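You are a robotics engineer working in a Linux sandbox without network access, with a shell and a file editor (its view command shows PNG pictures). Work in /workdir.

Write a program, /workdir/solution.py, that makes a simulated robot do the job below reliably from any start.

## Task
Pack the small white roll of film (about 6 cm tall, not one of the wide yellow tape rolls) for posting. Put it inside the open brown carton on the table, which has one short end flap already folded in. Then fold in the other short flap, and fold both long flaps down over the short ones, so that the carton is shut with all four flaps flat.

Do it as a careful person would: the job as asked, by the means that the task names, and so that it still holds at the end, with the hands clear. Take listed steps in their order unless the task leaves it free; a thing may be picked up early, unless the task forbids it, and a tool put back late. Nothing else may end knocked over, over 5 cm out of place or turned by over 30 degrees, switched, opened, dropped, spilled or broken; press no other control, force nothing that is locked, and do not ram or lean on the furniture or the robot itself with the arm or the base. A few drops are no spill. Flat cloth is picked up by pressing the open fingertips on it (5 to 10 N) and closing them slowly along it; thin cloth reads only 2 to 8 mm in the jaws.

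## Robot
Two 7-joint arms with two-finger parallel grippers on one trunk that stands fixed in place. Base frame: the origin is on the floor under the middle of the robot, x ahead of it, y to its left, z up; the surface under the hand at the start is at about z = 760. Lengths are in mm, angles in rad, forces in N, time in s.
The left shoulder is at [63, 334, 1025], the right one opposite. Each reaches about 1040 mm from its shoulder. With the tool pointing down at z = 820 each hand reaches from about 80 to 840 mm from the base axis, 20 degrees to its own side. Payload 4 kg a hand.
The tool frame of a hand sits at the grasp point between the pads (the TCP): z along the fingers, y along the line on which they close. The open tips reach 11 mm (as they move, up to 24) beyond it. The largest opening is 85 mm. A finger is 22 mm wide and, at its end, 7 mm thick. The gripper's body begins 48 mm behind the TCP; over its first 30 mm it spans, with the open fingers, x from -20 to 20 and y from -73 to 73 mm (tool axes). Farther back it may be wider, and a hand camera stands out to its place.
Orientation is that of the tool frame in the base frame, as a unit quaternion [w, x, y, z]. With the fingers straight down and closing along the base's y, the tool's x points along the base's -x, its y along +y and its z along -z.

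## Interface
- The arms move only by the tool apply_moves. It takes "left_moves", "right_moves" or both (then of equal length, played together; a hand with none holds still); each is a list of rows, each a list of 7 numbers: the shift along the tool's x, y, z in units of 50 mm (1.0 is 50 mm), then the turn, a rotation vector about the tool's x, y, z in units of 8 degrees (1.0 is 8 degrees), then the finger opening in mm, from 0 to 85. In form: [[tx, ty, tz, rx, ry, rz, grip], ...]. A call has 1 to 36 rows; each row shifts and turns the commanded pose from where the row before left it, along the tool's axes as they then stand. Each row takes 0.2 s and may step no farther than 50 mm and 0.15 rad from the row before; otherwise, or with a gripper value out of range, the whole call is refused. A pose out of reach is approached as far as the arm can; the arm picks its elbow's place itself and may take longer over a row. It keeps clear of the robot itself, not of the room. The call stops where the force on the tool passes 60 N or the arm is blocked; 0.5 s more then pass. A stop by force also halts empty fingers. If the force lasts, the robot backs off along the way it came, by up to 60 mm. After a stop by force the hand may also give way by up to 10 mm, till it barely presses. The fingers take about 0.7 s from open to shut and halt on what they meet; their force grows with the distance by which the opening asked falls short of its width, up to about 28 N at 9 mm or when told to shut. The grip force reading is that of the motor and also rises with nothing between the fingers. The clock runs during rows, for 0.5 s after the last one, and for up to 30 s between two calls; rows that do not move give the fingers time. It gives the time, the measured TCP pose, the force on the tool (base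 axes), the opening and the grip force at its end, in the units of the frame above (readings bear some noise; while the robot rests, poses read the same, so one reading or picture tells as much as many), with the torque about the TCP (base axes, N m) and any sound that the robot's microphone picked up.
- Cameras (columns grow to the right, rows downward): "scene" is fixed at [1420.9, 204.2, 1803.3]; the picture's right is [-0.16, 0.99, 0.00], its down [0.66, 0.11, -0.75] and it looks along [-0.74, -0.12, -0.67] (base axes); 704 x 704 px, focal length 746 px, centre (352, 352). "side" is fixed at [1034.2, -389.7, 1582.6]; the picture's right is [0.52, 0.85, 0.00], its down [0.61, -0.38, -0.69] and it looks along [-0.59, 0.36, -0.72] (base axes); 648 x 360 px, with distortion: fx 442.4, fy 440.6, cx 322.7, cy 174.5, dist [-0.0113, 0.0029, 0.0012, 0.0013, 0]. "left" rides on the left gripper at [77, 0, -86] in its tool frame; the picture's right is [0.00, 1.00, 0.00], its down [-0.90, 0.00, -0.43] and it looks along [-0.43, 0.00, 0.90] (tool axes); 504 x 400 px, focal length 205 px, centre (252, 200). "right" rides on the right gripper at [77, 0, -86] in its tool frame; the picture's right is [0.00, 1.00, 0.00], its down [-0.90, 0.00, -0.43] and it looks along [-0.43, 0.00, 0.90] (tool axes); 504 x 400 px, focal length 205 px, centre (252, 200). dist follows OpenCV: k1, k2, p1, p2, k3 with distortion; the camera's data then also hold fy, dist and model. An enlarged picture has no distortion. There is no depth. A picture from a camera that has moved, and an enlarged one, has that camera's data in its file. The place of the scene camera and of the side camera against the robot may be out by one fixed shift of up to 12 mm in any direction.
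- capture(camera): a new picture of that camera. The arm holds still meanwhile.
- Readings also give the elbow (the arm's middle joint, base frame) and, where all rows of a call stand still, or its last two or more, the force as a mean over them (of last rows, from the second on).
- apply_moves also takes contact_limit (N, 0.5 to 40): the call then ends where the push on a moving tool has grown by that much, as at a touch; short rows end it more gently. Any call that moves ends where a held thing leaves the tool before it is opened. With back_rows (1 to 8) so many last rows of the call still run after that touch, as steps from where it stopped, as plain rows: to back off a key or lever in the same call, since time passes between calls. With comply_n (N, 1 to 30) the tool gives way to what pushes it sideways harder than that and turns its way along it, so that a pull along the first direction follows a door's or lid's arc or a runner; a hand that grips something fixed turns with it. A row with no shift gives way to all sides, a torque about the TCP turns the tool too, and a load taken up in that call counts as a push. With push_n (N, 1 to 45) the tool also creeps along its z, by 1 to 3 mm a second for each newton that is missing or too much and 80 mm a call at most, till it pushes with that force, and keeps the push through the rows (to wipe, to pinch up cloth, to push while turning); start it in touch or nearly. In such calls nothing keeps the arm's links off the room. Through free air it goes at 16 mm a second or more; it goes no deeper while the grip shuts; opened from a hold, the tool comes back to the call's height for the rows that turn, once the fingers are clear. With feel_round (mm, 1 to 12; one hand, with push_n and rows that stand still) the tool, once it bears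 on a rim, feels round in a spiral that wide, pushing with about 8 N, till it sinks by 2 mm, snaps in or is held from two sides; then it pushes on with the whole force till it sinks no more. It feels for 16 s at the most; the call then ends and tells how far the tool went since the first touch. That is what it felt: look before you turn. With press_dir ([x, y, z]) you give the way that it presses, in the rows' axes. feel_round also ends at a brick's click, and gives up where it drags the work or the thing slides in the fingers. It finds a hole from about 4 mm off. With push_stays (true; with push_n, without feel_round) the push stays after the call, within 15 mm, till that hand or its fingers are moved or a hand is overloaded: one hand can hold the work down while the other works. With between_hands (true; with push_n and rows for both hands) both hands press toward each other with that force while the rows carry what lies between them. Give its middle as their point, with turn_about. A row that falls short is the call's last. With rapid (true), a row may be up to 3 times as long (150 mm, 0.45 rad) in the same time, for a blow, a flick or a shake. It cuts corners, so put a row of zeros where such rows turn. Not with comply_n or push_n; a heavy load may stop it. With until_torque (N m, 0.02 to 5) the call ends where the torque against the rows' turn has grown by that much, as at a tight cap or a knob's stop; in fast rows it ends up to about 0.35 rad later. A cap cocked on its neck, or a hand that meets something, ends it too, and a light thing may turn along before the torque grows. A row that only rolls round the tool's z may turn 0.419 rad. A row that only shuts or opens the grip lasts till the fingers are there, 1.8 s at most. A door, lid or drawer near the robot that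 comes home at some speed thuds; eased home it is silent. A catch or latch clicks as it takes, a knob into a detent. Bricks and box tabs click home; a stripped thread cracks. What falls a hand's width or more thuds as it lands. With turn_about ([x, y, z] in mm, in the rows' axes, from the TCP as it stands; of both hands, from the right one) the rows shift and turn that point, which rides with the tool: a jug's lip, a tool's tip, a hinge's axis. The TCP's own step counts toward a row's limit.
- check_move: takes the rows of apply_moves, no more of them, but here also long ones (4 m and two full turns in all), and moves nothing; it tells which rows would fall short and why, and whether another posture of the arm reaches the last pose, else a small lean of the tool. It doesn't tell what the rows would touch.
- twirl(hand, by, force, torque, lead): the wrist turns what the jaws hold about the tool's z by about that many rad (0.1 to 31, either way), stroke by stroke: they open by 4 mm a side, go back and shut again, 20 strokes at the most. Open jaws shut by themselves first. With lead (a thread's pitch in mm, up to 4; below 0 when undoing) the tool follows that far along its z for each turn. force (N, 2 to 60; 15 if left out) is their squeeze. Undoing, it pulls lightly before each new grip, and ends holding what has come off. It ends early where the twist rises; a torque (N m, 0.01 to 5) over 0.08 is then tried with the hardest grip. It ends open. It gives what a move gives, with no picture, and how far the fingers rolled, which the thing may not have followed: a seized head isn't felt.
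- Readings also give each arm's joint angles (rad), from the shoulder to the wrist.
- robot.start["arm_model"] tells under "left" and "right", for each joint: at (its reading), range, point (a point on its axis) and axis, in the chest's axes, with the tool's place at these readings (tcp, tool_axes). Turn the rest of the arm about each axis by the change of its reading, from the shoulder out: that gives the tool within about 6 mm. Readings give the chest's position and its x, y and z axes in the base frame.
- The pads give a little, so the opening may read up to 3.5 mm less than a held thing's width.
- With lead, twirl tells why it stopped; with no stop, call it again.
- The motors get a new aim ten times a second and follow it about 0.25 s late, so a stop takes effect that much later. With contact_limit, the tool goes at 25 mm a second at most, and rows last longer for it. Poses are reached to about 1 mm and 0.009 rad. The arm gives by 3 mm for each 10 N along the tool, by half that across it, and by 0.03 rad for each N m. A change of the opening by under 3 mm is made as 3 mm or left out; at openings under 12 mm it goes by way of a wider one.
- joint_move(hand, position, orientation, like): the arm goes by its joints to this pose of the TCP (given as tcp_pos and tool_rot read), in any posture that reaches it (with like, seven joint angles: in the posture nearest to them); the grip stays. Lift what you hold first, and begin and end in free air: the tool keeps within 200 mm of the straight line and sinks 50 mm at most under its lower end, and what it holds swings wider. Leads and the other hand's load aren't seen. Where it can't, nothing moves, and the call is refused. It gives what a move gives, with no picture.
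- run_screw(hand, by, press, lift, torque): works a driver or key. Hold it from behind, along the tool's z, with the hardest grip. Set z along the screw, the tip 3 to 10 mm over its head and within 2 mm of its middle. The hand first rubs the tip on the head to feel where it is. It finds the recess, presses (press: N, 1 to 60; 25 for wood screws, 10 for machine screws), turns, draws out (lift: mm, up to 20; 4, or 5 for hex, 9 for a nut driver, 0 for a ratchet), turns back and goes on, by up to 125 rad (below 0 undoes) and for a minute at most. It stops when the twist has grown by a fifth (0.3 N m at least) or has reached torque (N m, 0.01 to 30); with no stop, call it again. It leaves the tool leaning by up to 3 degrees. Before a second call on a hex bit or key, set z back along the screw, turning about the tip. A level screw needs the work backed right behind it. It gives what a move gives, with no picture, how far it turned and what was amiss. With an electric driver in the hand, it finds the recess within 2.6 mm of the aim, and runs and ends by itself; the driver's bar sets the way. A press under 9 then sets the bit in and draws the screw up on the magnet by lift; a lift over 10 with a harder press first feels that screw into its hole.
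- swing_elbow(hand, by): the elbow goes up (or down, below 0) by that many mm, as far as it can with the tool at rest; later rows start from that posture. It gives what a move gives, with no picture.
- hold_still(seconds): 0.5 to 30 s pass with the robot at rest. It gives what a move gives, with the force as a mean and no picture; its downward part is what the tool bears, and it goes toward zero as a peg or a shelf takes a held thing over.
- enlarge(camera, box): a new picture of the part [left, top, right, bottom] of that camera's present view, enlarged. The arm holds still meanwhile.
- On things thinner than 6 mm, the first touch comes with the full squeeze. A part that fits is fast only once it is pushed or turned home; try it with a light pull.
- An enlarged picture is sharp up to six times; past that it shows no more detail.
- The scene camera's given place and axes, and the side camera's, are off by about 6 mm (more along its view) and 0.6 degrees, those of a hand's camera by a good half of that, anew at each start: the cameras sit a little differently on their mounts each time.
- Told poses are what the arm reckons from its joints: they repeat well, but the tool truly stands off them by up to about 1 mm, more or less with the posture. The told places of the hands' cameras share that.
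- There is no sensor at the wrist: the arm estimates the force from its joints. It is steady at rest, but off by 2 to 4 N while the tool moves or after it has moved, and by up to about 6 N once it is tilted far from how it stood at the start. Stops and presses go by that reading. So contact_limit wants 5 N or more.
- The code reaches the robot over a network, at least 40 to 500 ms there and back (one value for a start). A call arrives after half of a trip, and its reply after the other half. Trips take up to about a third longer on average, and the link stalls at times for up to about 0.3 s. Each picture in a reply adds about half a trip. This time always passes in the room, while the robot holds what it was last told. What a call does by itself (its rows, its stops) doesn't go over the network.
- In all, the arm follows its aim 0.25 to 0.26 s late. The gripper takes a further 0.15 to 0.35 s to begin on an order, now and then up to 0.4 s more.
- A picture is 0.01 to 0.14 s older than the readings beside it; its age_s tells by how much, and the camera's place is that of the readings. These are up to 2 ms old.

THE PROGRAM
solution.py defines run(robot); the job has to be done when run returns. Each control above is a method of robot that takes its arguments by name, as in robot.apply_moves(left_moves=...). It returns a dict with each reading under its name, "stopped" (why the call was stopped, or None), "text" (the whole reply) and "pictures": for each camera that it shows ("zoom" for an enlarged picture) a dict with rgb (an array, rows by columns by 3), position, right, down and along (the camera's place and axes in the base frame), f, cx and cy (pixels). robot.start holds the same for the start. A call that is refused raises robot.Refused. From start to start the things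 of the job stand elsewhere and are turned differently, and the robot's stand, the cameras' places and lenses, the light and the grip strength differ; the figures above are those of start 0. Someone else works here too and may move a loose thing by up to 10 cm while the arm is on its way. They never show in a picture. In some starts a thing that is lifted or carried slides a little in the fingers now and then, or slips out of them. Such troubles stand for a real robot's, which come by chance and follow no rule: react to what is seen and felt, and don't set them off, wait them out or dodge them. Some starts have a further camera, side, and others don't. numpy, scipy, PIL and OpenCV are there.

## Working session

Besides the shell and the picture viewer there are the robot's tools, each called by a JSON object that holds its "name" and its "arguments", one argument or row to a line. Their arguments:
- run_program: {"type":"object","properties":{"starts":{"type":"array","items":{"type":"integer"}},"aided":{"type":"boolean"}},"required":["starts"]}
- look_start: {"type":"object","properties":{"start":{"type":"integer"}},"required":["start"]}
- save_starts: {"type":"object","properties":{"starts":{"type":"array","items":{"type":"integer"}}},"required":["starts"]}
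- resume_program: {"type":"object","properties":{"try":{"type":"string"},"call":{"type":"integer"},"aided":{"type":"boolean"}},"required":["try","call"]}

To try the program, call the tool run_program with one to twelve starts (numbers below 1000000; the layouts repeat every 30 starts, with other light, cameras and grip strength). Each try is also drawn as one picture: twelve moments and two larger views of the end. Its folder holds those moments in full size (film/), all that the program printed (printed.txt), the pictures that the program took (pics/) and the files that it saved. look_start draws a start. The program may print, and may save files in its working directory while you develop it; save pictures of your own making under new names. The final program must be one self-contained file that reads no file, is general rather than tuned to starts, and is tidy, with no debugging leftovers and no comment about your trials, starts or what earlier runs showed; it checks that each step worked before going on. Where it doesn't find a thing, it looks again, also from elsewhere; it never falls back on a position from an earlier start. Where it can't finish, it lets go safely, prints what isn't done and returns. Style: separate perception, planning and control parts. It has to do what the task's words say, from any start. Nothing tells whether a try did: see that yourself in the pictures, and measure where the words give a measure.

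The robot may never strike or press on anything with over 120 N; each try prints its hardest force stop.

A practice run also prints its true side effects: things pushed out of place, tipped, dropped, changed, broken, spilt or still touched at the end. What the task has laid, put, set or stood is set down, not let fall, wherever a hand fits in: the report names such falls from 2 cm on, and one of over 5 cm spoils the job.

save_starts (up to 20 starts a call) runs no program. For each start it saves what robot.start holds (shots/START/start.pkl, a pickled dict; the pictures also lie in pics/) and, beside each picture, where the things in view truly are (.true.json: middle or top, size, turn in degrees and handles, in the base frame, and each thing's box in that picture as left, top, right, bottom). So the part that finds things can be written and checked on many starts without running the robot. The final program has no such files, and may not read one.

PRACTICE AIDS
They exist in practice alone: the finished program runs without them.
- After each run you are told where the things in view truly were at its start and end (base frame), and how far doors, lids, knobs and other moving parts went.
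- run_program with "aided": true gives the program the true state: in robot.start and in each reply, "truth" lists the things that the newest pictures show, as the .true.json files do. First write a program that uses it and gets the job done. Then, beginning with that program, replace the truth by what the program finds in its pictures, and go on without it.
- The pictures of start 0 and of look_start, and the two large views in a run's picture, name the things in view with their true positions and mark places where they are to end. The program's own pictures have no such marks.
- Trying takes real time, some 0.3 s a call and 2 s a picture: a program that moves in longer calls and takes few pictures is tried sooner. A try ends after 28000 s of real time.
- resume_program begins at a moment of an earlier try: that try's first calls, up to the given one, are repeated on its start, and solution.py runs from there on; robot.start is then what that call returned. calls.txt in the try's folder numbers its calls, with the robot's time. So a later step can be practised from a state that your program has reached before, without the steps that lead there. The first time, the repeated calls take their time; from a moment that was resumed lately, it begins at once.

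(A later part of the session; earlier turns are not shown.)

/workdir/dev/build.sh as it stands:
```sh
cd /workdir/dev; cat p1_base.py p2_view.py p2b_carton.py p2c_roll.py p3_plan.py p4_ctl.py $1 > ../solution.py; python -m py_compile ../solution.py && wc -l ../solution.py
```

{"name": "run_program", "arguments": {
  "starts": [40,41,42,43,45,46,48,49],
  "aided": true
}}

```text
start 40: the program ran to its end; ended at 286 s after 118 calls; force stops 0; side effects: none; picture: runs/016_start40/film.png
truly, at the start (base frame, mm): white film roll middle [828.0, 215.0, 792.0], turned -90.0 degrees; mailer carton middle [503.0, -357.0, 796.0], turned -93.0 degrees; mailer carton left flap middle [512.0, -198.0, 893.0], turned to 7.0 degrees (shut -90.0, open 60.0); mailer carton front flap middle [375.0, -349.0, 897.0], turned to 6.0 degrees (shut -90.0, open 60.0); mailer carton back flap middle [629.0, -364.0, 898.0], turned to 4.0 degrees (shut -90.0, open 60.0); dispatch pad middle [520.0, -70.0, 764.0], turned -94.0 degrees; mat grip pack middle [613.0, 101.0, 776.0], turned -93.0 degrees; black divider board middle [622.0, 197.0, 835.0], turned -111.0 degrees; amber parcel tape middle [468.0, 129.0, 782.0], turned -90.0 degrees; mailer carton right flap middle [498.0, -448.0, 832.0], turned to -90.0 degrees (shut -90.0, open 60.0); shipping label middle [655.0, -85.0, 761.0], its own corners [[614.0, -148.0, 761.0], [690.0, -152.0, 761.0], [696.0, -22.0, 761.0], [620.0, -18.0, 761.0]], 100% lying open; mat grip pack middle [611.0, 146.0, 776.0], turned -93.0 degrees; mat grip pack middle [619.0, 145.0, 768.0], turned -93.0 degrees; black grip box middle [647.0, 167.0, 797.0], turned -93.0 degrees; mat grip pack middle [621.0, 190.0, 776.0],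 turned -93.0 degrees; mat grip pack middle [617.0, 190.0, 768.0], turned -93.0 degrees
truly, at the end (base frame, mm): white film roll middle [508.0, -298.0, 797.0], turned 161.0 degrees; mailer carton middle [503.0, -357.0, 796.0], turned -93.0 degrees; mailer carton left flap middle [509.0, -266.0, 832.0], turned to -90.0 degrees (shut -90.0, open 60.0); mailer carton front flap middle [442.0, -353.0, 837.0], turned to -90.0 degrees (shut -90.0, open 60.0); mailer carton back flap middle [565.0, -361.0, 837.0], turned to -90.0 degrees (shut -90.0, open 60.0); mailer carton right flap middle [498.0, -448.0, 832.0], turned to -90.0 degrees (shut -90.0, open 60.0)
truly, parts that move: mailer carton left flap turns from -90 (shut) to 60 (open) degrees: 7 at the start, -90 to 7 on the way, -90 at the end; mailer carton front flap turns from -90 (shut) to 60 (open) degrees: 6 at the start, -90 to 6.1 on the way, -90 at the end; mailer carton back flap turns from -90 (shut) to 60 (open) degrees: 4 at the start, -90 to 4 on the way, -90 at the end; mailer carton right flap turns from -90 (shut) to 60 (open) degrees: -90 at the start, -90 to -90 on the way, -90 at the end
The roll is packed and the carton is shut.

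start 41: the program ran to its end; ended at 306 s after 142 calls; force stops 0; side effects: none; picture: runs/016_start41/film.png
truly, at the start (base frame, mm): white film roll middle [828.0, 265.0, 792.0], turned -90.0 degrees; mailer carton middle [508.0, -500.0, 796.0], turned 94.0 degrees; mailer carton left flap middle [518.0, -659.0, 893.0], turned to 7.0 degrees (shut -90.0, open 60.0); mailer carton front flap middle [636.0, -492.0, 897.0], turned to 6.0 degrees (shut -90.0, open 60.0); mailer carton back flap middle [382.0, -508.0, 898.0], turned to 4.0 degrees (shut -90.0, open 60.0); dispatch pad middle [520.0, -20.0, 764.0], turned -94.0 degrees; shipping label middle [655.0, -35.0, 761.0], its own corners [[614.0, -98.0, 761.0], [690.0, -102.0, 761.0], [696.0, 28.0, 761.0], [620.0, 32.0, 761.0]], 100% lying open; mat grip pack middle [613.0, 151.0, 776.0], turned -93.0 degrees; amber parcel tape middle [468.0, 179.0, 782.0], turned -90.0 degrees; mailer carton right flap middle [502.0, -409.0, 832.0], turned to -90.0 degrees (shut -90.0, open 60.0); black divider board middle [622.0, 247.0, 835.0], turned -112.0 degrees; mat grip pack middle [611.0, 196.0, 776.0], turned -93.0 degrees; mat grip pack middle [619.0, 195.0, 768.0], turned -93.0 degrees; black grip box middle [647.0, 217.0, 797.0], turned -93.0 degrees; mat grip pack middle [621.0, 240.0, 776.0], turned -93.0 degrees; orange crayon marker middle [709.0, 206.0, 774.0], turned 177.0 degrees
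truly, at the end (base frame, mm): white film roll middle [515.0, -564.0, 797.0], turned -80.0 degrees; mailer carton middle [508.0, -500.0, 796.0], turned 94.0 degrees; mailer carton left flap middle [514.0, -591.0, 832.0], turned to -90.0 degrees (shut -90.0, open 60.0); mailer carton front flap middle [569.0, -496.0, 837.0], turned to -90.0 degrees (shut -90.0, open 60.0); mailer carton back flap middle [447.0, -504.0, 837.0], turned to -90.0 degrees (shut -90.0, open 60.0)
truly, parts that move: mailer carton left flap turns from -90 (shut) to 60 (open) degrees: 7 at the start, -90 to 7 on the way, -90 at the end; mailer carton front flap turns from -90 (shut) to 60 (open) degrees: 6 at the start, -90 to 6.1 on the way, -90 at the end; mailer carton back flap turns from -90 (shut) to 60 (open) degrees: 4 at the start, -90 to 4 on the way, -90 at the end; mailer carton right flap turns from -90 (shut) to 60 (open) degrees: -90 at the start, -90 to -90 on the way, -90 at the end; stapler arm turns from 0 (shut) to 9 (open) degrees: -0 at the start, -0 to -0 on the way, -0 at the end
The roll slipped out of the fingers on its way.
The roll is packed and the carton is shut.

start 42: the program ran to its end; ended at 259 s after 117 calls; force stops 0; side effects: none; picture: runs/016_start42/film.png
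truly, at the start (base frame, mm): white film roll middle [846.0, 243.0, 792.0], turned -176.0 degrees; mailer carton middle [582.0, -485.0, 796.0], turned -78.0 degrees; mailer carton left flap middle [549.0, -329.0, 893.0], turned to 7.0 degrees (shut -90.0, open 60.0); mailer carton front flap middle [456.0, -512.0, 897.0], turned to 6.0 degrees (shut -90.0, open 60.0); mailer carton back flap middle [705.0, -459.0, 898.0], turned to 4.0 degrees (shut -90.0, open 60.0); dispatch pad middle [520.0, -20.0, 764.0], turned -94.0 degrees
truly, at the end (base frame, mm): white film roll middle [566.0, -425.0, 797.0], turned 43.0 degrees; mailer carton middle [582.0, -485.0, 796.0], turned -78.0 degrees; mailer carton left flap middle [563.0, -396.0, 832.0], turned to -90.0 degrees (shut -90.0, open 60.0); mailer carton front flap middle [522.0, -498.0, 837.0], turned to -90.0 degrees (shut -90.0, open 60.0); mailer carton back flap middle [642.0, -472.0, 837.0], turned to -90.0 degrees (shut -90.0, open 60.0)
truly, parts that move: mailer carton left flap turns from -90 (shut) to 60 (open) degrees: 7 at the start, -90 to 7 on the way, -90 at the end; mailer carton front flap turns from -90 (shut) to 60 (open) degrees: 6 at the start, -90 to 6.1 on the way, -90 at the end; mailer carton back flap turns from -90 (shut) to 60 (open) degrees: 4 at the start, -90 to 4 on the way, -90 at the end; mailer carton right flap turns from -90 (shut) to 60 (open) degrees: -90 at the start, -90 to -90 on the way, -90 at the end; stapler arm turns from 0 (shut) to 9 (open) degrees: -0 at the start, -0 to -0 on the way, -0 at the end; parcel scale tare button slides from 0 (shut) to 2 (open) mm: -0 at the start, -0 to -0 on the way, -0 at the end
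The roll is packed and the carton is shut.

start 43: the program ran to its end; ended at 415 s after 179 calls; force stops 0; side effects: none; picture: runs/016_start43/film.png
truly, at the start (base frame, mm): white film roll middle [678.0, 415.0, 792.0], turned -90.0 degrees; mailer carton middle [512.0, -316.0, 796.0], turned 53.0 degrees; mailer carton left flap middle [417.0, -444.0, 893.0], turned to 7.0 degrees (shut -90.0, open 60.0); mailer carton front flap middle [615.0, -393.0, 897.0], turned to 6.0 degrees (shut -90.0, open 60.0); mailer carton back flap middle [411.0, -241.0, 898.0], turned to 4.0 degrees (shut -90.0, open 60.0); mailer carton right flap middle [566.0, -243.0, 832.0], turned to -90.0 degrees (shut -90.0, open 60.0); shipping label middle [505.0, 115.0, 761.0], its own corners [[464.0, 52.0, 761.0], [540.0, 48.0, 761.0], [546.0, 178.0, 761.0], [470.0, 182.0, 761.0]], 100% lying open; dispatch pad middle [370.0, 130.0, 764.0], turned -94.0 degrees
truly, at the end (base frame, mm): white film roll middle [475.0, -361.0, 797.0], turned -139.0 degrees; mailer carton middle [512.0, -316.0, 796.0], turned 53.0 degrees; mailer carton left flap middle [458.0, -389.0, 832.0], turned to -90.0 degrees (shut -90.0, open 60.0); mailer carton front flap middle [562.0, -353.0, 837.0], turned to -90.0 degrees (shut -90.0, open 60.0); mailer carton back flap middle [463.0, -279.0, 837.0], turned to -90.0 degrees (shut -90.0, open 60.0); yellow parcel tape middle [336.0, 434.0, 784.0], turned -90.0 degrees; black divider board middle [472.0, 397.0, 835.0], turned -111.0 degrees
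truly, parts that move: mailer carton left flap turns from -90 (shut) to 60 (open) degrees: 7 at the start, -90 to 7 on the way, -90 at the end; mailer carton front flap turns from -90 (shut) to 60 (open) degrees: 6 at the start, -90 to 6.1 on the way, -90 at the end; mailer carton back flap turns from -90 (shut) to 60 (open) degrees: 4 at the start, -90 to 4 on the way, -90 at the end; mailer carton right flap turns from -90 (shut) to 60 (open) degrees: -90 at the start, -90 to -90 on the way, -90 at the end; stapler arm turns from 0 (shut) to 9 (open) degrees: -0 at the start, -0 to -0 on the way, -0 at the end
The roll was not gripped where it had been seen; looking for it again.
The roll slipped out of the fingers on its way.
The roll slipped out of the fingers on its way.
The roll is packed and the carton is shut.

start 45: the program ran to its end; ended at 287 s after 118 calls; force stops 0; side effects: none; picture: runs/016_start45/film.png
truly, at the start (base frame, mm): white film roll middle [778.0, 215.0, 792.0], turned -90.0 degrees; mailer carton middle [541.0, -548.0, 796.0], turned 42.0 degrees; mailer carton left flap middle [423.0, -655.0, 893.0], turned to 7.0 degrees (shut -90.0, open 60.0); mailer carton front flap middle [627.0, -643.0, 897.0], turned to 6.0 degrees (shut -90.0, open 60.0); mailer carton back flap middle [456.0, -455.0, 898.0], turned to 4.0 degrees (shut -90.0, open 60.0); dispatch pad middle [470.0, -70.0, 764.0], turned -94.0 degrees; shipping label middle [605.0, -85.0, 761.0], its own corners [[564.0, -148.0, 761.0], [640.0, -152.0, 761.0], [646.0, -22.0, 761.0], [570.0, -18.0, 761.0]], 100% lying open; mat grip pack middle [563.0, 101.0, 776.0], turned -93.0 degrees; mat grip pack middle [559.0, 101.0, 768.0], turned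 -93.0 degrees; black divider board middle [572.0, 197.0, 835.0], turned -112.0 degrees; mat grip pack middle [561.0, 146.0, 776.0], turned -93.0 degrees; mat grip pack middle [569.0, 145.0, 768.0], turned -93.0 degrees; amber parcel tape middle [418.0, 129.0, 782.0], turned -90.0 degrees; black grip box middle [597.0, 167.0, 797.0], turned -93.0 degrees; orange crayon marker middle [659.0, 156.0, 774.0], turned 177.0 degrees; mat grip pack middle [571.0, 190.0, 776.0], turned -93.0 degrees
truly, at the end (base frame, mm): white film roll middle [496.0, -587.0, 797.0], turned -112.0 degrees; mailer carton middle [541.0, -548.0, 796.0], turned 42.0 degrees; mailer carton left flap middle [474.0, -609.0, 832.0], turned to -90.0 degrees (shut -90.0, open 60.0); mailer carton front flap middle [582.0, -594.0, 837.0], turned to -90.0 degrees (shut -90.0, open 60.0); mailer carton back flap middle [500.0, -503.0, 837.0], turned to -90.0 degrees (shut -90.0, open 60.0)
truly, parts that move: mailer carton left flap turns from -90 (shut) to 60 (open) degrees: 7 at the start, -90 to 7 on the way, -90 at the end; mailer carton front flap turns from -90 (shut) to 60 (open) degrees: 6 at the start, -90 to 6.1 on the way, -90 at the end; mailer carton back flap turns from -90 (shut) to 60 (open) degrees: 4 at the start, -90 to 4 on the way, -90 at the end; mailer carton right flap turns from -90 (shut) to 60 (open) degrees: -90 at the start, -90 to -90 on the way, -90 at the end; stapler arm turns from 0 (shut) to 9 (open) degrees: -0 at the start, -0 to -0 on the way, -0 at the end
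The roll is packed and the carton is shut.

start 46: the program ran to its end; ended at 257 s after 117 calls; force stops 0; side effects: none; picture: runs/016_start46/film.png
truly, at the start (base frame, mm): white film roll middle [688.0, 394.0, 792.0], turned 90.0 degrees; mailer carton middle [538.0, -339.0, 796.0], turned -82.0 degrees; mailer carton left flap middle [514.0, -181.0, 893.0], turned to 7.0 degrees (shut -90.0, open 60.0); mailer carton front flap middle [411.0, -358.0, 897.0], turned to 6.0 degrees (shut -90.0, open 60.0); mailer carton back flap middle [663.0, -320.0, 898.0], turned to 4.0 degrees (shut -90.0, open 60.0); mailer carton right flap middle [551.0, -429.0, 832.0], turned to -90.0 degrees (shut -90.0, open 60.0); shipping label middle [505.0, 115.0, 761.0], its own corners [[464.0, 52.0, 761.0], [540.0, 48.0, 761.0], [546.0, 178.0, 761.0], [470.0, 182.0, 761.0]], 100% lying open; dispatch pad middle [370.0, 130.0, 764.0], turned -94.0 degrees; used dark mailer middle [751.0, 189.0, 765.0], its own corners [[585.0, 90.0, 763.0], [910.0, 50.0, 760.0], [900.0, 285.0, 769.0], [610.0, 360.0, 761.0]], 100% lying open; mat grip pack middle [463.0, 301.0, 776.0], turned -93.0 degrees
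truly, at the end (base frame, mm): white film roll middle [522.0, -288.0, 797.0], turned -55.0 degrees; mailer carton middle [538.0, -339.0, 796.0], turned -82.0 degrees; mailer carton left flap middle [525.0, -249.0, 832.0], turned to -90.0 degrees (shut -90.0, open 60.0); mailer carton front flap middle [477.0, -348.0, 837.0], turned to -90.0 degrees (shut -90.0, open 60.0); mailer carton back flap middle [599.0, -330.0, 837.0], turned to -90.0 degrees (shut -90.0, open 60.0); yellow parcel tape middle [336.0, 434.0, 784.0], turned -90.0 degrees; white ballpoint pen middle [383.0, 491.0, 766.0], turned -93.0 degrees; black divider board middle [472.0, 397.0, 835.0], turned -112.0 degrees
truly, parts that move: mailer carton left flap turns from -90 (shut) to 60 (open) degrees: 7 at the start, -90 to 7 on the way, -90 at the end; mailer carton front flap turns from -90 (shut) to 60 (open) degrees: 6 at the start, -90 to 6.1 on the way, -90 at the end; mailer carton back flap turns from -90 (shut) to 60 (open) degrees: 4 at the start, -90 to 4 on the way, -90 at the end; mailer carton right flap turns from -90 (shut) to 60 (open) degrees: -90 at the start, -90 to -90 on the way, -90 at the end; stapler arm turns from 0 (shut) to 9 (open) degrees: -0 at the start, -0 to -0 on the way, -0 at the end; parcel scale tare button slides from 0 (shut) to 2 (open) mm: -0 at the start, -0 to -0 on the way, -0 at the end
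The roll is packed and the carton is shut.

start 48: the program ran to its end; ended at 264 s after 118 calls; force stops 0; side effects: none; picture: runs/016_start48/film.png
truly, at the start (base frame, mm): white film roll middle [778.0, 215.0, 792.0], turned -90.0 degrees; mailer carton middle [550.0, -377.0, 796.0], turned 39.0 degrees; mailer carton left flap middle [426.0, -478.0, 893.0], turned to 7.0 degrees (shut -90.0, open 60.0); mailer carton front flap middle [631.0, -476.0, 897.0], turned to 6.0 degrees (shut -90.0, open 60.0); mailer carton back flap middle [470.0, -279.0, 898.0], turned to 4.0 degrees (shut -90.0, open 60.0); dispatch pad middle [470.0, -70.0, 764.0], turned -94.0 degrees; shipping label middle [605.0, -85.0, 761.0], its own corners [[564.0, -148.0, 761.0], [640.0, -152.0, 761.0], [646.0, -22.0, 761.0], [570.0, -18.0, 761.0]], 100% lying open; mat grip pack middle [563.0, 101.0, 776.0], turned -93.0 degrees; mat grip pack middle [559.0, 101.0, 768.0], turned -93.0 degrees; black divider board middle [572.0, 197.0, 835.0], turned -111.0 degrees; mat grip pack middle [561.0, 146.0, 776.0], turned -93.0 degrees; mat grip pack middle [569.0, 145.0, 768.0], turned -93.0 degrees; amber parcel tape middle [418.0, 129.0, 782.0], turned -90.0 degrees; black grip box middle [597.0, 167.0, 797.0], turned -93.0 degrees; orange crayon marker middle [659.0, 156.0, 774.0], turned 177.0 degrees; mailer carton right flap middle [621.0, -319.0, 832.0], turned to -90.0 degrees (shut -90.0, open 60.0)
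truly, at the end (base frame, mm): white film roll middle [504.0, -410.0, 797.0], turned -121.0 degrees; mailer carton middle [550.0, -377.0, 796.0], turned 39.0 degrees; mailer carton left flap middle [480.0, -435.0, 832.0], turned to -90.0 degrees (shut -90.0, open 60.0); mailer carton front flap middle [589.0, -425.0, 837.0], turned to -90.0 degrees (shut -90.0, open 60.0); mailer carton back flap middle [511.0, -329.0, 837.0], turned to -90.0 degrees (shut -90.0, open 60.0)
truly, parts that move: mailer carton left flap turns from -90 (shut) to 60 (open) degrees: 7 at the start, -90 to 7 on the way, -90 at the end; mailer carton front flap turns from -90 (shut) to 60 (open) degrees: 6 at the start, -90 to 6.1 on the way, -90 at the end; mailer carton back flap turns from -90 (shut) to 60 (open) degrees: 4 at the start, -90 to 4 on the way, -90 at the end; mailer carton right flap turns from -90 (shut) to 60 (open) degrees: -90 at the start, -90 to -90 on the way, -90 at the end; stapler arm turns from 0 (shut) to 9 (open) degrees: -0 at the start, -0 to -0 on the way, -0 at the end
The roll is packed and the carton is shut.

start 49: the program ran to its end; ended at 298 s after 118 calls; force stops 0; side effects: none; picture: runs/016_start49/film.png
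truly, at the start (base frame, mm): white film roll middle [828.0, 365.0, 792.0], turned -90.0 degrees; mailer carton middle [544.0, -265.0, 796.0], turned 7.0 degrees; mailer carton left flap middle [386.0, -284.0, 893.0], turned to 7.0 degrees (shut -90.0, open 60.0); mailer carton front flap middle [559.0, -392.0, 897.0], turned to 6.0 degrees (shut -90.0, open 60.0); mailer carton back flap middle [529.0, -140.0, 898.0], turned to 4.0 degrees (shut -90.0, open 60.0); mailer carton right flap middle [634.0, -254.0, 832.0], turned to -90.0 degrees (shut -90.0, open 60.0); dispatch pad middle [520.0, 80.0, 764.0], turned -94.0 degrees
truly, at the end (base frame, mm): white film roll middle [485.0, -273.0, 797.0], turned -106.0 degrees; mailer carton middle [544.0, -265.0, 796.0], turned 7.0 degrees; mailer carton left flap middle [454.0, -276.0, 832.0], turned to -90.0 degrees (shut -90.0, open 60.0); mailer carton front flap middle [551.0, -326.0, 837.0], turned to -90.0 degrees (shut -90.0, open 60.0); mailer carton back flap middle [537.0, -204.0, 837.0], turned to -90.0 degrees (shut -90.0, open 60.0)
truly, parts that move: mailer carton left flap turns from -90 (shut) to 60 (open) degrees: 7 at the start, -90 to 7 on the way, -90 at the end; mailer carton front flap turns from -90 (shut) to 60 (open) degrees: 6 at the start, -90 to 6.1 on the way, -90 at the end; mailer carton back flap turns from -90 (shut) to 60 (open) degrees: 4 at the start, -90 to 4 on the way, -90 at the end; mailer carton right flap turns from -90 (shut) to 60 (open) degrees: -90 at the start, -90 to -90 on the way, -90 at the end
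The roll is packed and the carton is shut.
```

```bash
cd /workdir/dev && sh build.sh && tail -16 ../solution.py && grep -c "Spy\|truth" ../solution.py; md5sum ../solution.py; cp ../solution.py final_v1.py
```

```text
1306 ../solution.py
                self.put_back(hand)
        self.hands.rest()


def run(robot):
    job = Job(robot)
    try:
        job.pack_roll()
        job.shut_carton()
        print("The roll is packed and the carton is shut.")
    except (Unfinished, robot.Refused) as trouble:
        print(f"Stopped: {trouble}. Not done: {'; '.join(job.not_done())}.")
    try:
        job.withdraw()
    except (Unfinished, robot.Refused) as trouble:
        print(f"The hands could not be taken clear: {trouble}.")
0
3777ce6e389213b9fa428458d3111978  ../solution.py
```

{"name": "run_program", "arguments": {
  "starts": [100,101,102,103,104,105,106,107,108,109],
  "aided": false
}}

```text
start 100: the program ran to its end; ended at 306 s after 123 calls; force stops 0; side effects: none; picture: runs/017_start100/film.png
truly, at the start (base frame, mm): white film roll middle [828.0, 215.0, 792.0], turned -90.0 degrees; mailer carton middle [503.0, -357.0, 796.0], turned -93.0 degrees; mailer carton left flap middle [512.0, -198.0, 893.0], turned to 7.0 degrees (shut -90.0, open 60.0); mailer carton front flap middle [375.0, -349.0, 897.0], turned to 6.0 degrees (shut -90.0, open 60.0); mailer carton back flap middle [629.0, -364.0, 898.0], turned to 4.0 degrees (shut -90.0, open 60.0); mailer carton right flap middle [498.0, -448.0, 832.0], turned to -90.0 degrees (shut -90.0, open 60.0); dispatch pad middle [520.0, -70.0, 764.0], turned -94.0 degrees; amber parcel tape middle [468.0, 129.0, 782.0], turned -90.0 degrees; mat grip pack middle [613.0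, 101.0, 776.0], turned -93.0 degrees; black divider board middle [622.0, 197.0, 835.0], turned -111.0 degrees; yellow parcel tape middle [486.0, 234.0, 784.0], turned -90.0 degrees; shipping label middle [655.0, -85.0, 761.0], its own corners [[614.0, -148.0, 761.0], [690.0, -152.0, 761.0], [696.0, -22.0, 761.0], [620.0, -18.0, 761.0]], 100% lying open
truly, at the end (base frame, mm): white film roll middle [504.0, -297.0, 797.0], turned 162.0 degrees; mailer carton middle [503.0, -357.0, 796.0], turned -93.0 degrees; mailer carton left flap middle [509.0, -266.0, 832.0], turned to -90.0 degrees (shut -90.0, open 60.0); mailer carton front flap middle [442.0, -353.0, 837.0], turned to -90.0 degrees (shut -90.0, open 60.0); mailer carton back flap middle [565.0, -361.0, 837.0], turned to -90.0 degrees (shut -90.0, open 60.0); mailer carton right flap middle [498.0, -448.0, 832.0], turned to -90.0 degrees (shut -90.0, open 60.0)
truly, parts that move: mailer carton left flap turns from -90 (shut) to 60 (open) degrees: 7 at the start, -90 to 7 on the way, -90 at the end; mailer carton front flap turns from -90 (shut) to 60 (open) degrees: 6 at the start, -90 to 6.1 on the way, -90 at the end; mailer carton back flap turns from -90 (shut) to 60 (open) degrees: 4 at the start, -90 to 4 on the way, -90 at the end; mailer carton right flap turns from -90 (shut) to 60 (open) degrees: -90 at the start, -90 to -90 on the way, -90 at the end
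The roll is packed and the carton is shut.

start 101: the program ran to its end; ended at 268 s after 123 calls; force stops 0; side effects: none; picture: runs/017_start101/film.png
truly, at the start (base frame, mm): white film roll middle [828.0, 265.0, 792.0], turned -90.0 degrees; mailer carton middle [508.0, -500.0, 796.0], turned 94.0 degrees; mailer carton left flap middle [519.0, -659.0, 893.0], turned to 7.0 degrees (shut -90.0, open 60.0); mailer carton front flap middle [636.0, -491.0, 897.0], turned to 6.0 degrees (shut -90.0, open 60.0); mailer carton back flap middle [382.0, -508.0, 898.0], turned to 4.0 degrees (shut -90.0, open 60.0); mailer carton right flap middle [502.0, -409.0, 832.0], turned to -90.0 degrees (shut -90.0, open 60.0); yellow parcel tape middle [486.0, 284.0, 784.0], turned -90.0 degrees; white ballpoint pen middle [532.0, 341.0, 766.0], turned -93.0 degrees; black divider board middle [622.0, 247.0, 835.0], turned -111.0 degrees; amber parcel tape middle [468.0, 179.0, 782.0], turned -90.0 degrees; mat grip pack middle [619.0, 285.0, 776.0], turned -93.0 degrees; mat grip pack middle [621.0, 240.0, 776.0], turned -93.0 degrees; mat grip pack middle [611.0, 196.0, 776.0], turned -93.0 degrees; white ballpoint pen middle [682.0, 323.0, 766.0], turned -91.0 degrees
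truly, at the end (base frame, mm): white film roll middle [517.0, -558.0, 797.0], turned -93.0 degrees; mailer carton middle [508.0, -500.0, 796.0], turned 94.0 degrees; mailer carton left flap middle [514.0, -591.0, 832.0], turned to -90.0 degrees (shut -90.0, open 60.0); mailer carton front flap middle [570.0, -496.0, 837.0], turned to -90.0 degrees (shut -90.0, open 60.0); mailer carton back flap middle [447.0, -504.0, 837.0], turned to -90.0 degrees (shut -90.0, open 60.0)
truly, parts that move: mailer carton left flap turns from -90 (shut) to 60 (open) degrees: 7 at the start, -90 to 7 on the way, -90 at the end; mailer carton front flap turns from -90 (shut) to 60 (open) degrees: 6 at the start, -90 to 6.1 on the way, -90 at the end; mailer carton back flap turns from -90 (shut) to 60 (open) degrees: 4 at the start, -90 to 4 on the way, -90 at the end; mailer carton right flap turns from -90 (shut) to 60 (open) degrees: -90 at the start, -90 to -90 on the way, -90 at the end
The roll is packed and the carton is shut.

start 102: the program ran to its end; ended at 306 s after 124 calls; force stops 0; side effects: none; picture: runs/017_start102/film.png
truly, at the start (base frame, mm): white film roll middle [846.0, 243.0, 792.0], turned -176.0 degrees; mailer carton middle [582.0, -485.0, 796.0], turned -78.0 degrees; mailer carton left flap middle [549.0, -329.0, 893.0], turned to 7.0 degrees (shut -90.0, open 60.0); mailer carton front flap middle [457.0, -512.0, 897.0], turned to 6.0 degrees (shut -90.0, open 60.0); mailer carton back flap middle [705.0, -459.0, 898.0], turned to 4.0 degrees (shut -90.0, open 60.0); dispatch pad middle [520.0, -20.0, 764.0], turned -94.0 degrees; shipping label middle [655.0, -35.0, 761.0], its own corners [[614.0, -98.0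, 761.0], [690.0, -102.0, 761.0], [696.0, 28.0, 761.0], [620.0, 32.0, 761.0]], 100% lying open; mat grip pack middle [613.0, 151.0, 776.0], turned -93.0 degrees; amber parcel tape middle [468.0, 179.0, 782.0], turned -90.0 degrees; black divider board middle [622.0, 247.0, 835.0], turned -111.0 degrees; mailer carton right flap middle [601.0, -574.0, 832.0], turned to -90.0 degrees (shut -90.0, open 60.0); mat grip pack middle [611.0, 196.0, 776.0], turned -93.0 degrees; mat grip pack middle [619.0, 195.0, 768.0], turned -93.0 degrees; black grip box middle [647.0, 217.0, 797.0], turned -93.0 degrees; mat grip pack middle [621.0, 240.0, 776.0], turned -93.0 degrees; orange crayon marker middle [709.0, 206.0, 774.0], turned 177.0 degrees
truly, at the end (base frame, mm): white film roll middle [560.0, -429.0, 797.0], turned 72.0 degrees; mailer carton middle [582.0, -485.0, 796.0], turned -78.0 degrees; mailer carton left flap middle [563.0, -396.0, 832.0], turned to -90.0 degrees (shut -90.0, open 60.0); mailer carton front flap middle [522.0, -498.0, 837.0], turned to -90.0 degrees (shut -90.0, open 60.0); mailer carton back flap middle [642.0, -472.0, 837.0], turned to -90.0 degrees (shut -90.0, open 60.0)
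truly, parts that move: mailer carton left flap turns from -90 (shut) to 60 (open) degrees: 7 at the start, -90 to 7 on the way, -90 at the end; mailer carton front flap turns from -90 (shut) to 60 (open) degrees: 6 at the start, -90 to 6.1 on the way, -90 at the end; mailer carton back flap turns from -90 (shut) to 60 (open) degrees: 4 at the start, -90 to 4 on the way, -90 at the end; mailer carton right flap turns from -90 (shut) to 60 (open) degrees: -90 at the start, -90 to -90 on the way, -90 at the end; stapler arm turns from 0 (shut) to 9 (open) degrees: -0 at the start, -0 to -0 on the way, -0 at the end; parcel scale tare button slides from 0 (shut) to 2 (open) mm: -0 at the start, -0 to -0 on the way, -0 at the end
The roll is packed and the carton is shut.

start 103: the program ran to its end; ended at 377 s after 173 calls; force stops 0; side effects: none; picture: runs/017_start103/film.png
truly, at the start (base frame, mm): white film roll middle [678.0, 415.0, 792.0], turned -90.0 degrees; mailer carton middle [512.0, -316.0, 796.0], turned 53.0 degrees; mailer carton left flap middle [417.0, -444.0, 893.0], turned to 7.0 degrees (shut -90.0, open 60.0); mailer carton front flap middle [615.0, -393.0, 897.0], turned to 6.0 degrees (shut -90.0, open 60.0); mailer carton back flap middle [411.0, -241.0, 898.0], turned to 4.0 degrees (shut -90.0, open 60.0); mailer carton right flap middle [566.0, -243.0, 832.0], turned to -90.0 degrees (shut -90.0, open 60.0); shipping label middle [505.0, 115.0, 761.0], its own corners [[464.0, 52.0, 761.0], [540.0, 48.0, 761.0], [546.0, 178.0, 761.0], [470.0, 182.0, 761.0]], 100% lying open; dispatch pad middle [370.0, 130.0, 764.0], turned -94.0 degrees
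truly, at the end (base frame, mm): white film roll middle [477.0, -359.0, 797.0], turned -112.0 degrees; mailer carton middle [512.0, -316.0, 796.0], turned 53.0 degrees; mailer carton left flap middle [458.0, -389.0, 832.0], turned to -90.0 degrees (shut -90.0, open 60.0); mailer carton front flap middle [562.0, -353.0, 837.0], turned to -90.0 degrees (shut -90.0, open 60.0); mailer carton back flap middle [463.0, -279.0, 837.0], turned to -90.0 degrees (shut -90.0, open 60.0); yellow parcel tape middle [336.0, 434.0, 784.0], turned -90.0 degrees; white ballpoint pen middle [383.0, 491.0, 766.0], turned -93.0 degrees; black divider board middle [472.0, 397.0, 835.0], turned -112.0 degrees
truly, parts that move: mailer carton left flap turns from -90 (shut) to 60 (open) degrees: 7 at the start, -90 to 7 on the way, -90 at the end; mailer carton front flap turns from -90 (shut) to 60 (open) degrees: 6 at the start, -90 to 6.1 on the way, -90 at the end; mailer carton back flap turns from -90 (shut) to 60 (open) degrees: 4 at the start, -90 to 4 on the way, -90 at the end; mailer carton right flap turns from -90 (shut) to 60 (open) degrees: -90 at the start, -90 to -90 on the way, -90 at the end; stapler arm turns from 0 (shut) to 9 (open) degrees: -0 at the start, -0 to -0 on the way, -0 at the end; parcel scale tare button slides from 0 (shut) to 2 (open) mm: -0 at the start, -0 to -0 on the way, -0 at the end
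The roll slipped out of the fingers on its way.
The roll slipped out of the fingers on its way.
The roll is packed and the carton is shut.

start 104: the program ran to its end; ended at 255 s after 124 calls; force stops 0; side effects: none; picture: runs/017_start104/film.png
truly, at the start (base frame, mm): white film roll middle [828.0, 265.0, 792.0], turned -90.0 degrees; mailer carton middle [559.0, -505.0, 796.0], turned 26.0 degrees; mailer carton left flap middle [416.0, -575.0, 893.0], turned to 7.0 degrees (shut -90.0, open 60.0); mailer carton front flap middle [616.0, -620.0, 897.0], turned to 6.0 degrees (shut -90.0, open 60.0); mailer carton back flap middle [503.0, -392.0, 898.0], turned to 4.0 degrees (shut -90.0, open 60.0); dispatch pad middle [520.0, -20.0, 764.0], turned -94.0 degrees; shipping label middle [655.0, -35.0, 761.0], its own corners [[614.0, -98.0, 761.0], [690.0, -102.0, 761.0], [696.0, 28.0, 761.0], [620.0, 32.0, 761.0]], 100% lying open; mailer carton right flap middle [641.0, -465.0, 832.0], turned to -90.0 degrees (shut -90.0, open 60.0); mat grip pack middle [613.0, 151.0, 776.0], turned -93.0 degrees; amber parcel tape middle [468.0, 179.0, 782.0], turned -90.0 degrees; mat grip pack middle [611.0, 196.0, 776.0], turned -93.0 degrees; black divider board middle [622.0, 247.0, 835.0], turned -112.0 degrees; mat grip pack middle [619.0, 195.0, 768.0], turned -93.0 degrees; black grip box middle [647.0, 217.0, 797.0], turned -93.0 degrees; mat grip pack middle [621.0, 240.0, 776.0], turned -93.0 degrees; orange crayon marker middle [709.0, 206.0, 774.0], turned 177.0 degrees
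truly, at the end (base frame, mm): white film roll middle [506.0, -529.0, 797.0], turned -114.0 degrees; mailer carton middle [559.0, -505.0, 796.0], turned 26.0 degrees; mailer carton left flap middle [477.0, -545.0, 832.0], turned to -90.0 degrees (shut -90.0, open 60.0); mailer carton front flap middle [586.0, -560.0, 837.0], turned to -90.0 degrees (shut -90.0, open 60.0); mailer carton back flap middle [532.0, -450.0, 837.0], turned to -90.0 degrees (shut -90.0, open 60.0)
truly, parts that move: mailer carton left flap turns from -90 (shut) to 60 (open) degrees: 7 at the start, -90 to 7 on the way, -90 at the end; mailer carton front flap turns from -90 (shut) to 60 (open) degrees: 6 at the start, -90 to 6.1 on the way, -90 at the end; mailer carton back flap turns from -90 (shut) to 60 (open) degrees: 4 at the start, -90 to 4 on the way, -90 at the end; mailer carton right flap turns from -90 (shut) to 60 (open) degrees: -90 at the start, -90 to -90 on the way, -90 at the end; stapler arm turns from 0 (shut) to 9 (open) degrees: -0 at the start, -0 to -0 on the way, -0 at the end
The roll is packed and the carton is shut.

start 105: the program ran to its end; ended at 285 s after 123 calls; force stops 0; side effects: none; picture: runs/017_start105/film.png
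truly, at the start (base frame, mm): white film roll middle [778.0, 215.0, 792.0], turned -90.0 degrees; mailer carton middle [541.0, -548.0, 796.0], turned 42.0 degrees; mailer carton left flap middle [423.0, -655.0, 893.0], turned to 7.0 degrees (shut -90.0, open 60.0); mailer carton front flap middle [627.0, -643.0, 897.0], turned to 6.0 degrees (shut -90.0, open 60.0); mailer carton back flap middle [456.0, -454.0, 898.0], turned to 4.0 degrees (shut -90.0, open 60.0); dispatch pad middle [470.0, -70.0, 764.0], turned -94.0 degrees; mailer carton right flap middle [608.0, -487.0, 832.0], turned to -90.0 degrees (shut -90.0, open 60.0); amber parcel tape middle [418.0, 129.0, 782.0], turned -90.0 degrees; black divider board middle [572.0, 197.0, 835.0], turned -111.0 degrees; mat grip pack middle [563.0, 101.0, 776.0], turned -93.0 degrees; shipping label middle [605.0, -85.0, 761.0], its own corners [[564.0, -148.0, 761.0], [640.0, -152.0, 761.0], [646.0, -22.0, 761.0], [570.0, -18.0, 761.0]], 100% lying open; mat grip pack middle [561.0, 146.0, 776.0], turned -93.0 degrees; black grip box middle [597.0, 167.0, 797.0], turned -93.0 degrees
truly, at the end (base frame, mm): white film roll middle [496.0, -586.0, 797.0], turned -111.0 degrees; mailer carton middle [541.0, -548.0, 796.0], turned 42.0 degrees; mailer carton left flap middle [474.0, -609.0, 832.0], turned to -90.0 degrees (shut -90.0, open 60.0); mailer carton front flap middle [583.0, -594.0, 837.0], turned to -90.0 degrees (shut -90.0, open 60.0); mailer carton back flap middle [500.0, -503.0, 837.0], turned to -90.0 degrees (shut -90.0, open 60.0)
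truly, parts that move: mailer carton left flap turns from -90 (shut) to 60 (open) degrees: 7 at the start, -90 to 7 on the way, -90 at the end; mailer carton front flap turns from -90 (shut) to 60 (open) degrees: 6 at the start, -90 to 6.1 on the way, -90 at the end; mailer carton back flap turns from -90 (shut) to 60 (open) degrees: 4 at the start, -90 to 4 on the way, -90 at the end; mailer carton right flap turns from -90 (shut) to 60 (open) degrees: -90 at the start, -90 to -90 on the way, -90 at the end; top drawer unit drawer slides from 0 (shut) to 455 (open) mm: 0 at the start, 0 to 0 on the way, 0 at the end; stapler arm turns from 0 (shut) to 9 (open) degrees: -0 at the start, -0 to -0 on the way, -0 at the end; parcel scale tare button slides from 0 (shut) to 2 (open) mm: -0 at the start, -0 to -0 on the way, -0 at the end
The roll is packed and the carton is shut.

start 106: the program ran to its end; ended at 285 s after 137 calls; force stops 0; side effects: none; picture: runs/017_start106/film.png
truly, at the start (base frame, mm): white film roll middle [688.0, 394.0, 792.0], turned 90.0 degrees; mailer carton middle [538.0, -339.0, 796.0], turned -82.0 degrees; mailer carton left flap middle [514.0, -181.0, 893.0], turned to 7.0 degrees (shut -90.0, open 60.0); mailer carton front flap middle [411.0, -358.0, 897.0], turned to 6.0 degrees (shut -90.0, open 60.0); mailer carton back flap middle [663.0, -320.0, 898.0], turned to 4.0 degrees (shut -90.0, open 60.0); mailer carton right flap middle [551.0, -429.0, 832.0], turned to -90.0 degrees (shut -90.0, open 60.0); shipping label middle [505.0, 115.0, 761.0], its own corners [[464.0, 52.0, 761.0], [540.0, 48.0, 761.0], [546.0, 178.0, 761.0], [470.0, 182.0, 761.0]], 100% lying open; dispatch pad middle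 [370.0, 130.0, 764.0], turned -94.0 degrees
truly, at the end (base frame, mm): white film roll middle [527.0, -287.0, 797.0], turned -60.0 degrees; mailer carton middle [538.0, -339.0, 796.0], turned -82.0 degrees; mailer carton left flap middle [525.0, -249.0, 832.0], turned to -90.0 degrees (shut -90.0, open 60.0); mailer carton front flap middle [477.0, -348.0, 837.0], turned to -90.0 degrees (shut -90.0, open 60.0); mailer carton back flap middle [599.0, -330.0, 837.0], turned to -90.0 degrees (shut -90.0, open 60.0); yellow parcel tape middle [336.0, 434.0, 784.0], turned -90.0 degrees; white ballpoint pen middle [382.0, 491.0, 766.0], turned -93.0 degrees; black divider board middle [472.0, 397.0, 835.0], turned -111.0 degrees
truly, parts that move: mailer carton left flap turns from -90 (shut) to 60 (open) degrees: 7 at the start, -90 to 7 on the way, -90 at the end; mailer carton front flap turns from -90 (shut) to 60 (open) degrees: 6 at the start, -90 to 6.1 on the way, -90 at the end; mailer carton back flap turns from -90 (shut) to 60 (open) degrees: 4 at the start, -90 to 4 on the way, -90 at the end; mailer carton right flap turns from -90 (shut) to 60 (open) degrees: -90 at the start, -90 to -90 on the way, -90 at the end; stapler arm turns from 0 (shut) to 9 (open) degrees: -0 at the start, -0 to -0 on the way, -0 at the end; parcel scale tare button slides from 0 (shut) to 2 (open) mm: -0 at the start, -0 to -0 on the way, -0 at the end
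The roll was not gripped where it had been seen; looking for it again.
The roll is packed and the carton is shut.

start 107: the program ran to its end; ended at 289 s after 123 calls; force stops 0; side effects: none; picture: runs/017_start107/film.png
truly, at the start (base frame, mm): white film roll middle [678.0, 415.0, 792.0], turned -90.0 degrees; mailer carton middle [535.0, -356.0, 796.0], turned -100.0 degrees; mailer carton left flap middle [564.0, -199.0, 893.0], turned to 7.0 degrees (shut -90.0, open 60.0); mailer carton front flap middle [409.0, -333.0, 897.0], turned to 6.0 degrees (shut -90.0, open 60.0); mailer carton back flap middle [659.0, -379.0, 898.0], turned to 4.0 degrees (shut -90.0, open 60.0); mailer carton right flap middle [518.0, -446.0, 832.0], turned to -90.0 degrees (shut -90.0, open 60.0); shipping label middle [505.0, 115.0, 761.0], its own corners [[464.0, 52.0, 761.0], [540.0, 48.0, 761.0], [546.0, 178.0, 761.0], [470.0, 182.0, 761.0]], 100% lying open; dispatch pad middle [370.0, 130.0, 764.0], turned -94.0 degrees; used dark mailer middle [751.0, 189.0, 765.0], its own corners [[585.0, 90.0, 763.0], [910.0, 50.0, 760.0], [900.0, 285.0, 769.0], [610.0, 360.0, 761.0]], 100% lying open; mat grip pack middle [463.0, 301.0, 776.0], turned -93.0 degrees
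truly, at the end (base frame, mm): white film roll middle [542.0, -301.0, 797.0], turned 113.0 degrees; mailer carton middle [535.0, -356.0, 796.0], turned -100.0 degrees; mailer carton left flap middle [552.0, -267.0, 832.0], turned to -90.0 degrees (shut -90.0, open 60.0); mailer carton front flap middle [475.0, -345.0, 837.0], turned to -90.0 degrees (shut -90.0, open 60.0); mailer carton back flap middle [596.0, -367.0, 837.0], turned to -90.0 degrees (shut -90.0, open 60.0); yellow parcel tape middle [336.0, 434.0, 784.0], turned -90.0 degrees; black divider board middle [472.0, 397.0, 835.0], turned -112.0 degrees
truly, parts that move: mailer carton left flap turns from -90 (shut) to 60 (open) degrees: 7 at the start, -90 to 7 on the way, -90 at the end; mailer carton front flap turns from -90 (shut) to 60 (open) degrees: 6 at the start, -90 to 6.1 on the way, -90 at the end; mailer carton back flap turns from -90 (shut) to 60 (open) degrees: 4 at the start, -90 to 4 on the way, -90 at the end; mailer carton right flap turns from -90 (shut) to 60 (open) degrees: -90 at the start, -90 to -90 on the way, -90 at the end; stapler arm turns from 0 (shut) to 9 (open) degrees: -0 at the start, -0 to -0 on the way, -0 at the end; parcel scale tare button slides from 0 (shut) to 2 (open) mm: -0 at the start, -0 to -0 on the way, -0 at the end
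The roll is packed and the carton is shut.

start 108: the program ran to its end; ended at 296 s after 123 calls; force stops 0; side effects: none; picture: runs/017_start108/film.png
truly, at the start (base frame, mm): white film roll middle [778.0, 215.0, 792.0], turned -90.0 degrees; mailer carton middle [550.0, -377.0, 796.0], turned 39.0 degrees; mailer carton left flap middle [426.0, -478.0, 893.0], turned to 7.0 degrees (shut -90.0, open 60.0); mailer carton front flap middle [631.0, -476.0, 897.0], turned to 6.0 degrees (shut -90.0, open 60.0); mailer carton back flap middle [470.0, -279.0, 898.0], turned to 4.0 degrees (shut -90.0, open 60.0); dispatch pad middle [470.0, -70.0, 764.0], turned -94.0 degrees; amber parcel tape middle [418.0, 129.0, 782.0], turned -90.0 degrees; black divider board middle [572.0, 197.0, 835.0], turned -111.0 degrees; mat grip pack middle [563.0, 101.0, 776.0], turned -93.0 degrees; shipping label middle [605.0, -85.0, 761.0], its own corners [[564.0, -148.0, 761.0], [640.0, -152.0, 761.0], [646.0, -22.0, 761.0], [570.0, -18.0, 761.0]], 100% lying open; mat grip pack middle [561.0, 146.0, 776.0], turned -93.0 degrees; mat grip pack middle [569.0, 145.0, 768.0], turned -93.0 degrees; black grip box middle [597.0, 167.0, 797.0], turned -93.0 degrees; mailer carton right flap middle [621.0, -319.0, 832.0], turned to -90.0 degrees (shut -90.0, open 60.0); mat grip pack middle [571.0, 190.0, 776.0], turned -93.0 degrees
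truly, at the end (base frame, mm): white film roll middle [504.0, -417.0, 797.0], turned -119.0 degrees; mailer carton middle [550.0, -377.0, 796.0], turned 39.0 degrees; mailer carton left flap middle [480.0, -435.0, 832.0], turned to -90.0 degrees (shut -90.0, open 60.0); mailer carton front flap middle [589.0, -425.0, 837.0], turned to -90.0 degrees (shut -90.0, open 60.0); mailer carton back flap middle [511.0, -329.0, 837.0], turned to -90.0 degrees (shut -90.0, open 60.0)
truly, parts that move: mailer carton left flap turns from -90 (shut) to 60 (open) degrees: 7 at the start, -90 to 7 on the way, -90 at the end; mailer carton front flap turns from -90 (shut) to 60 (open) degrees: 6 at the start, -90 to 6.1 on the way, -90 at the end; mailer carton back flap turns from -90 (shut) to 60 (open) degrees: 4 at the start, -90 to 4 on the way, -90 at the end; mailer carton right flap turns from -90 (shut) to 60 (open) degrees: -90 at the start, -90 to -90 on the way, -90 at the end; stapler arm turns from 0 (shut) to 9 (open) degrees: -0 at the start, -0 to -0 on the way, -0 at the end
The roll is packed and the carton is shut.

start 109: the program ran to its end; ended at 299 s after 125 calls; force stops 0; side effects: none; picture: runs/017_start109/film.png
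truly, at the start (base frame, mm): white film roll middle [828.0, 365.0, 792.0], turned -90.0 degrees; mailer carton middle [544.0, -265.0, 796.0], turned 7.0 degrees; mailer carton left flap middle [386.0, -284.0, 893.0], turned to 7.0 degrees (shut -90.0, open 60.0); mailer carton front flap middle [559.0, -393.0, 897.0], turned to 6.0 degrees (shut -90.0, open 60.0); mailer carton back flap middle [529.0, -140.0, 898.0], turned to 4.0 degrees (shut -90.0, open 60.0); black divider board middle [622.0, 347.0, 835.0], turned -112.0 degrees; yellow parcel tape middle [486.0, 384.0, 784.0], turned -90.0 degrees; white ballpoint pen middle [533.0, 441.0, 766.0], turned -93.0 degrees; mat grip pack middle [620.0, 384.0, 776.0], turned -93.0 degrees; mat grip pack middle [621.0, 340.0, 776.0], turned -93.0 degrees; white ballpoint pen middle [683.0, 422.0, 766.0], turned -91.0 degrees; amber parcel tape middle [468.0, 279.0, 782.0], turned -90.0 degrees; black grip box middle [647.0, 317.0, 797.0], turned -93.0 degrees; mat grip pack middle [611.0, 296.0, 776.0], turned -93.0 degrees; mat grip pack middle [619.0, 295.0, 768.0], turned -93.0 degrees; mat grip pack middle [613.0, 251.0, 776.0], turned -93.0 degrees
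truly, at the end (base frame, mm): white film roll middle [485.0, -272.0, 797.0], turned -105.0 degrees; mailer carton middle [544.0, -265.0, 796.0], turned 7.0 degrees; mailer carton left flap middle [454.0, -276.0, 832.0], turned to -90.0 degrees (shut -90.0, open 60.0); mailer carton front flap middle [551.0, -326.0, 837.0], turned to -90.0 degrees (shut -90.0, open 60.0); mailer carton back flap middle [537.0, -204.0, 837.0], turned to -90.0 degrees (shut -90.0, open 60.0)
truly, parts that move: mailer carton left flap turns from -90 (shut) to 60 (open) degrees: 7 at the start, -90 to 7 on the way, -90 at the end; mailer carton front flap turns from -90 (shut) to 60 (open) degrees: 6 at the start, -90 to 6.1 on the way, -90 at the end; mailer carton back flap turns from -90 (shut) to 60 (open) degrees: 4 at the start, -90 to 4 on the way, -90 at the end; mailer carton right flap turns from -90 (shut) to 60 (open) degrees: -90 at the start, -90 to -90 on the way, -90 at the end
The roll is packed and the carton is shut.
```

View /workdir/runs/017_start103/film.png

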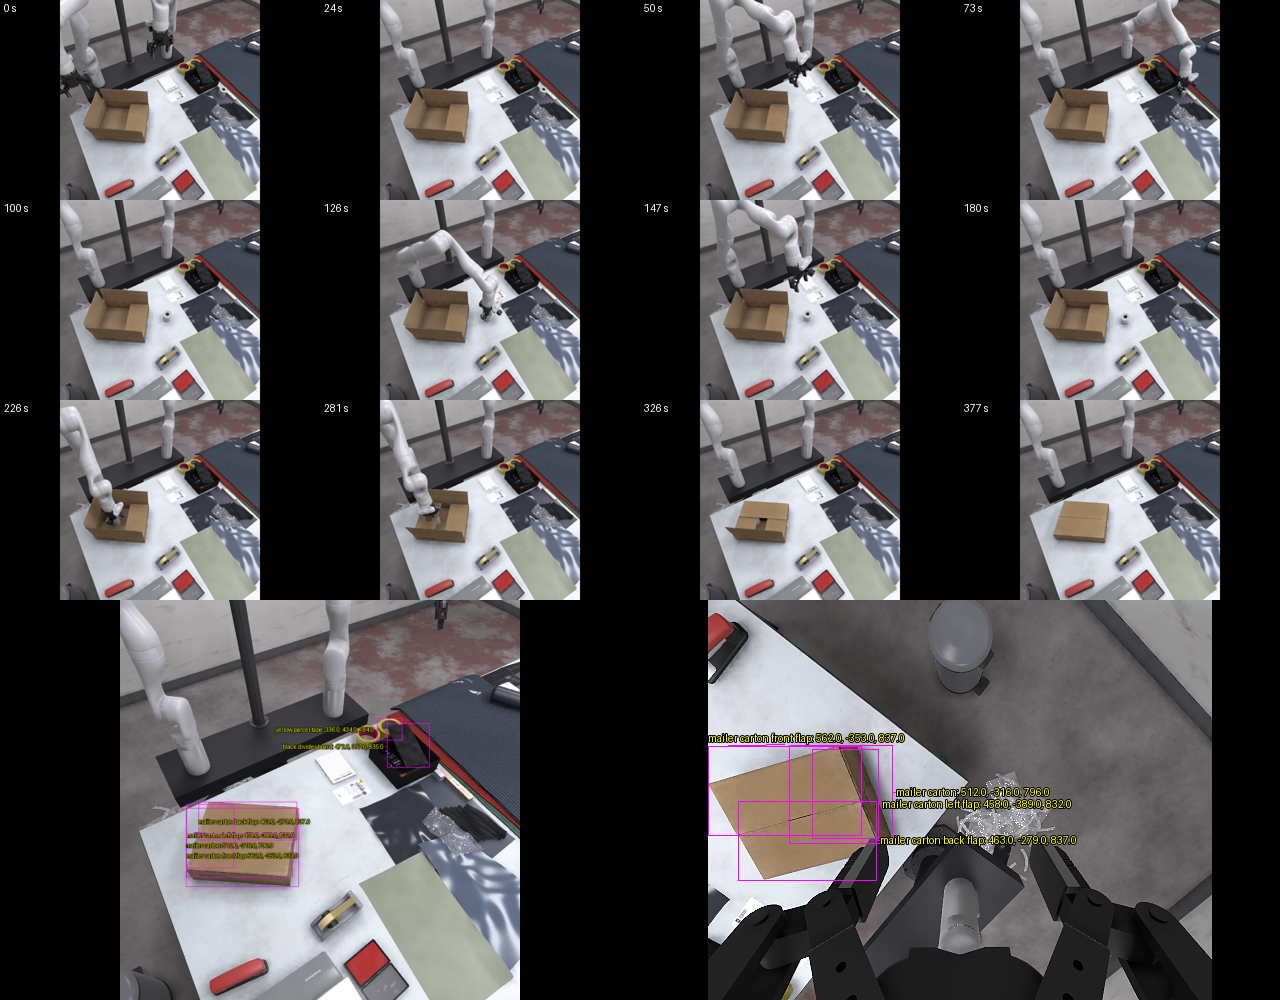

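```bash
cd /workdir && ls runs/017_start103 runs/017_start103/film; grep -n -i "left the\|slip\|thud\|stopped" runs/017_start103/calls.txt | head -20; head -5 runs/017_start103/calls.txt
```

```text
runs/017_start103:
calls.txt
film
film.png
pics
printed.txt
solution.py

runs/017_start103/film:
00_0s.png
01_24s.png
02_50s.png
03_73s.png
04_100s.png
05_126s.png
06_147s.png
07_180s.png
08_226s.png
09_281s.png
10_326s.png
11_377s.png
1 8.1 s joint_move
2 16.1 s joint_move
3 16.4 s capture
4 16.9 s capture
5 20.6 s joint_move
```

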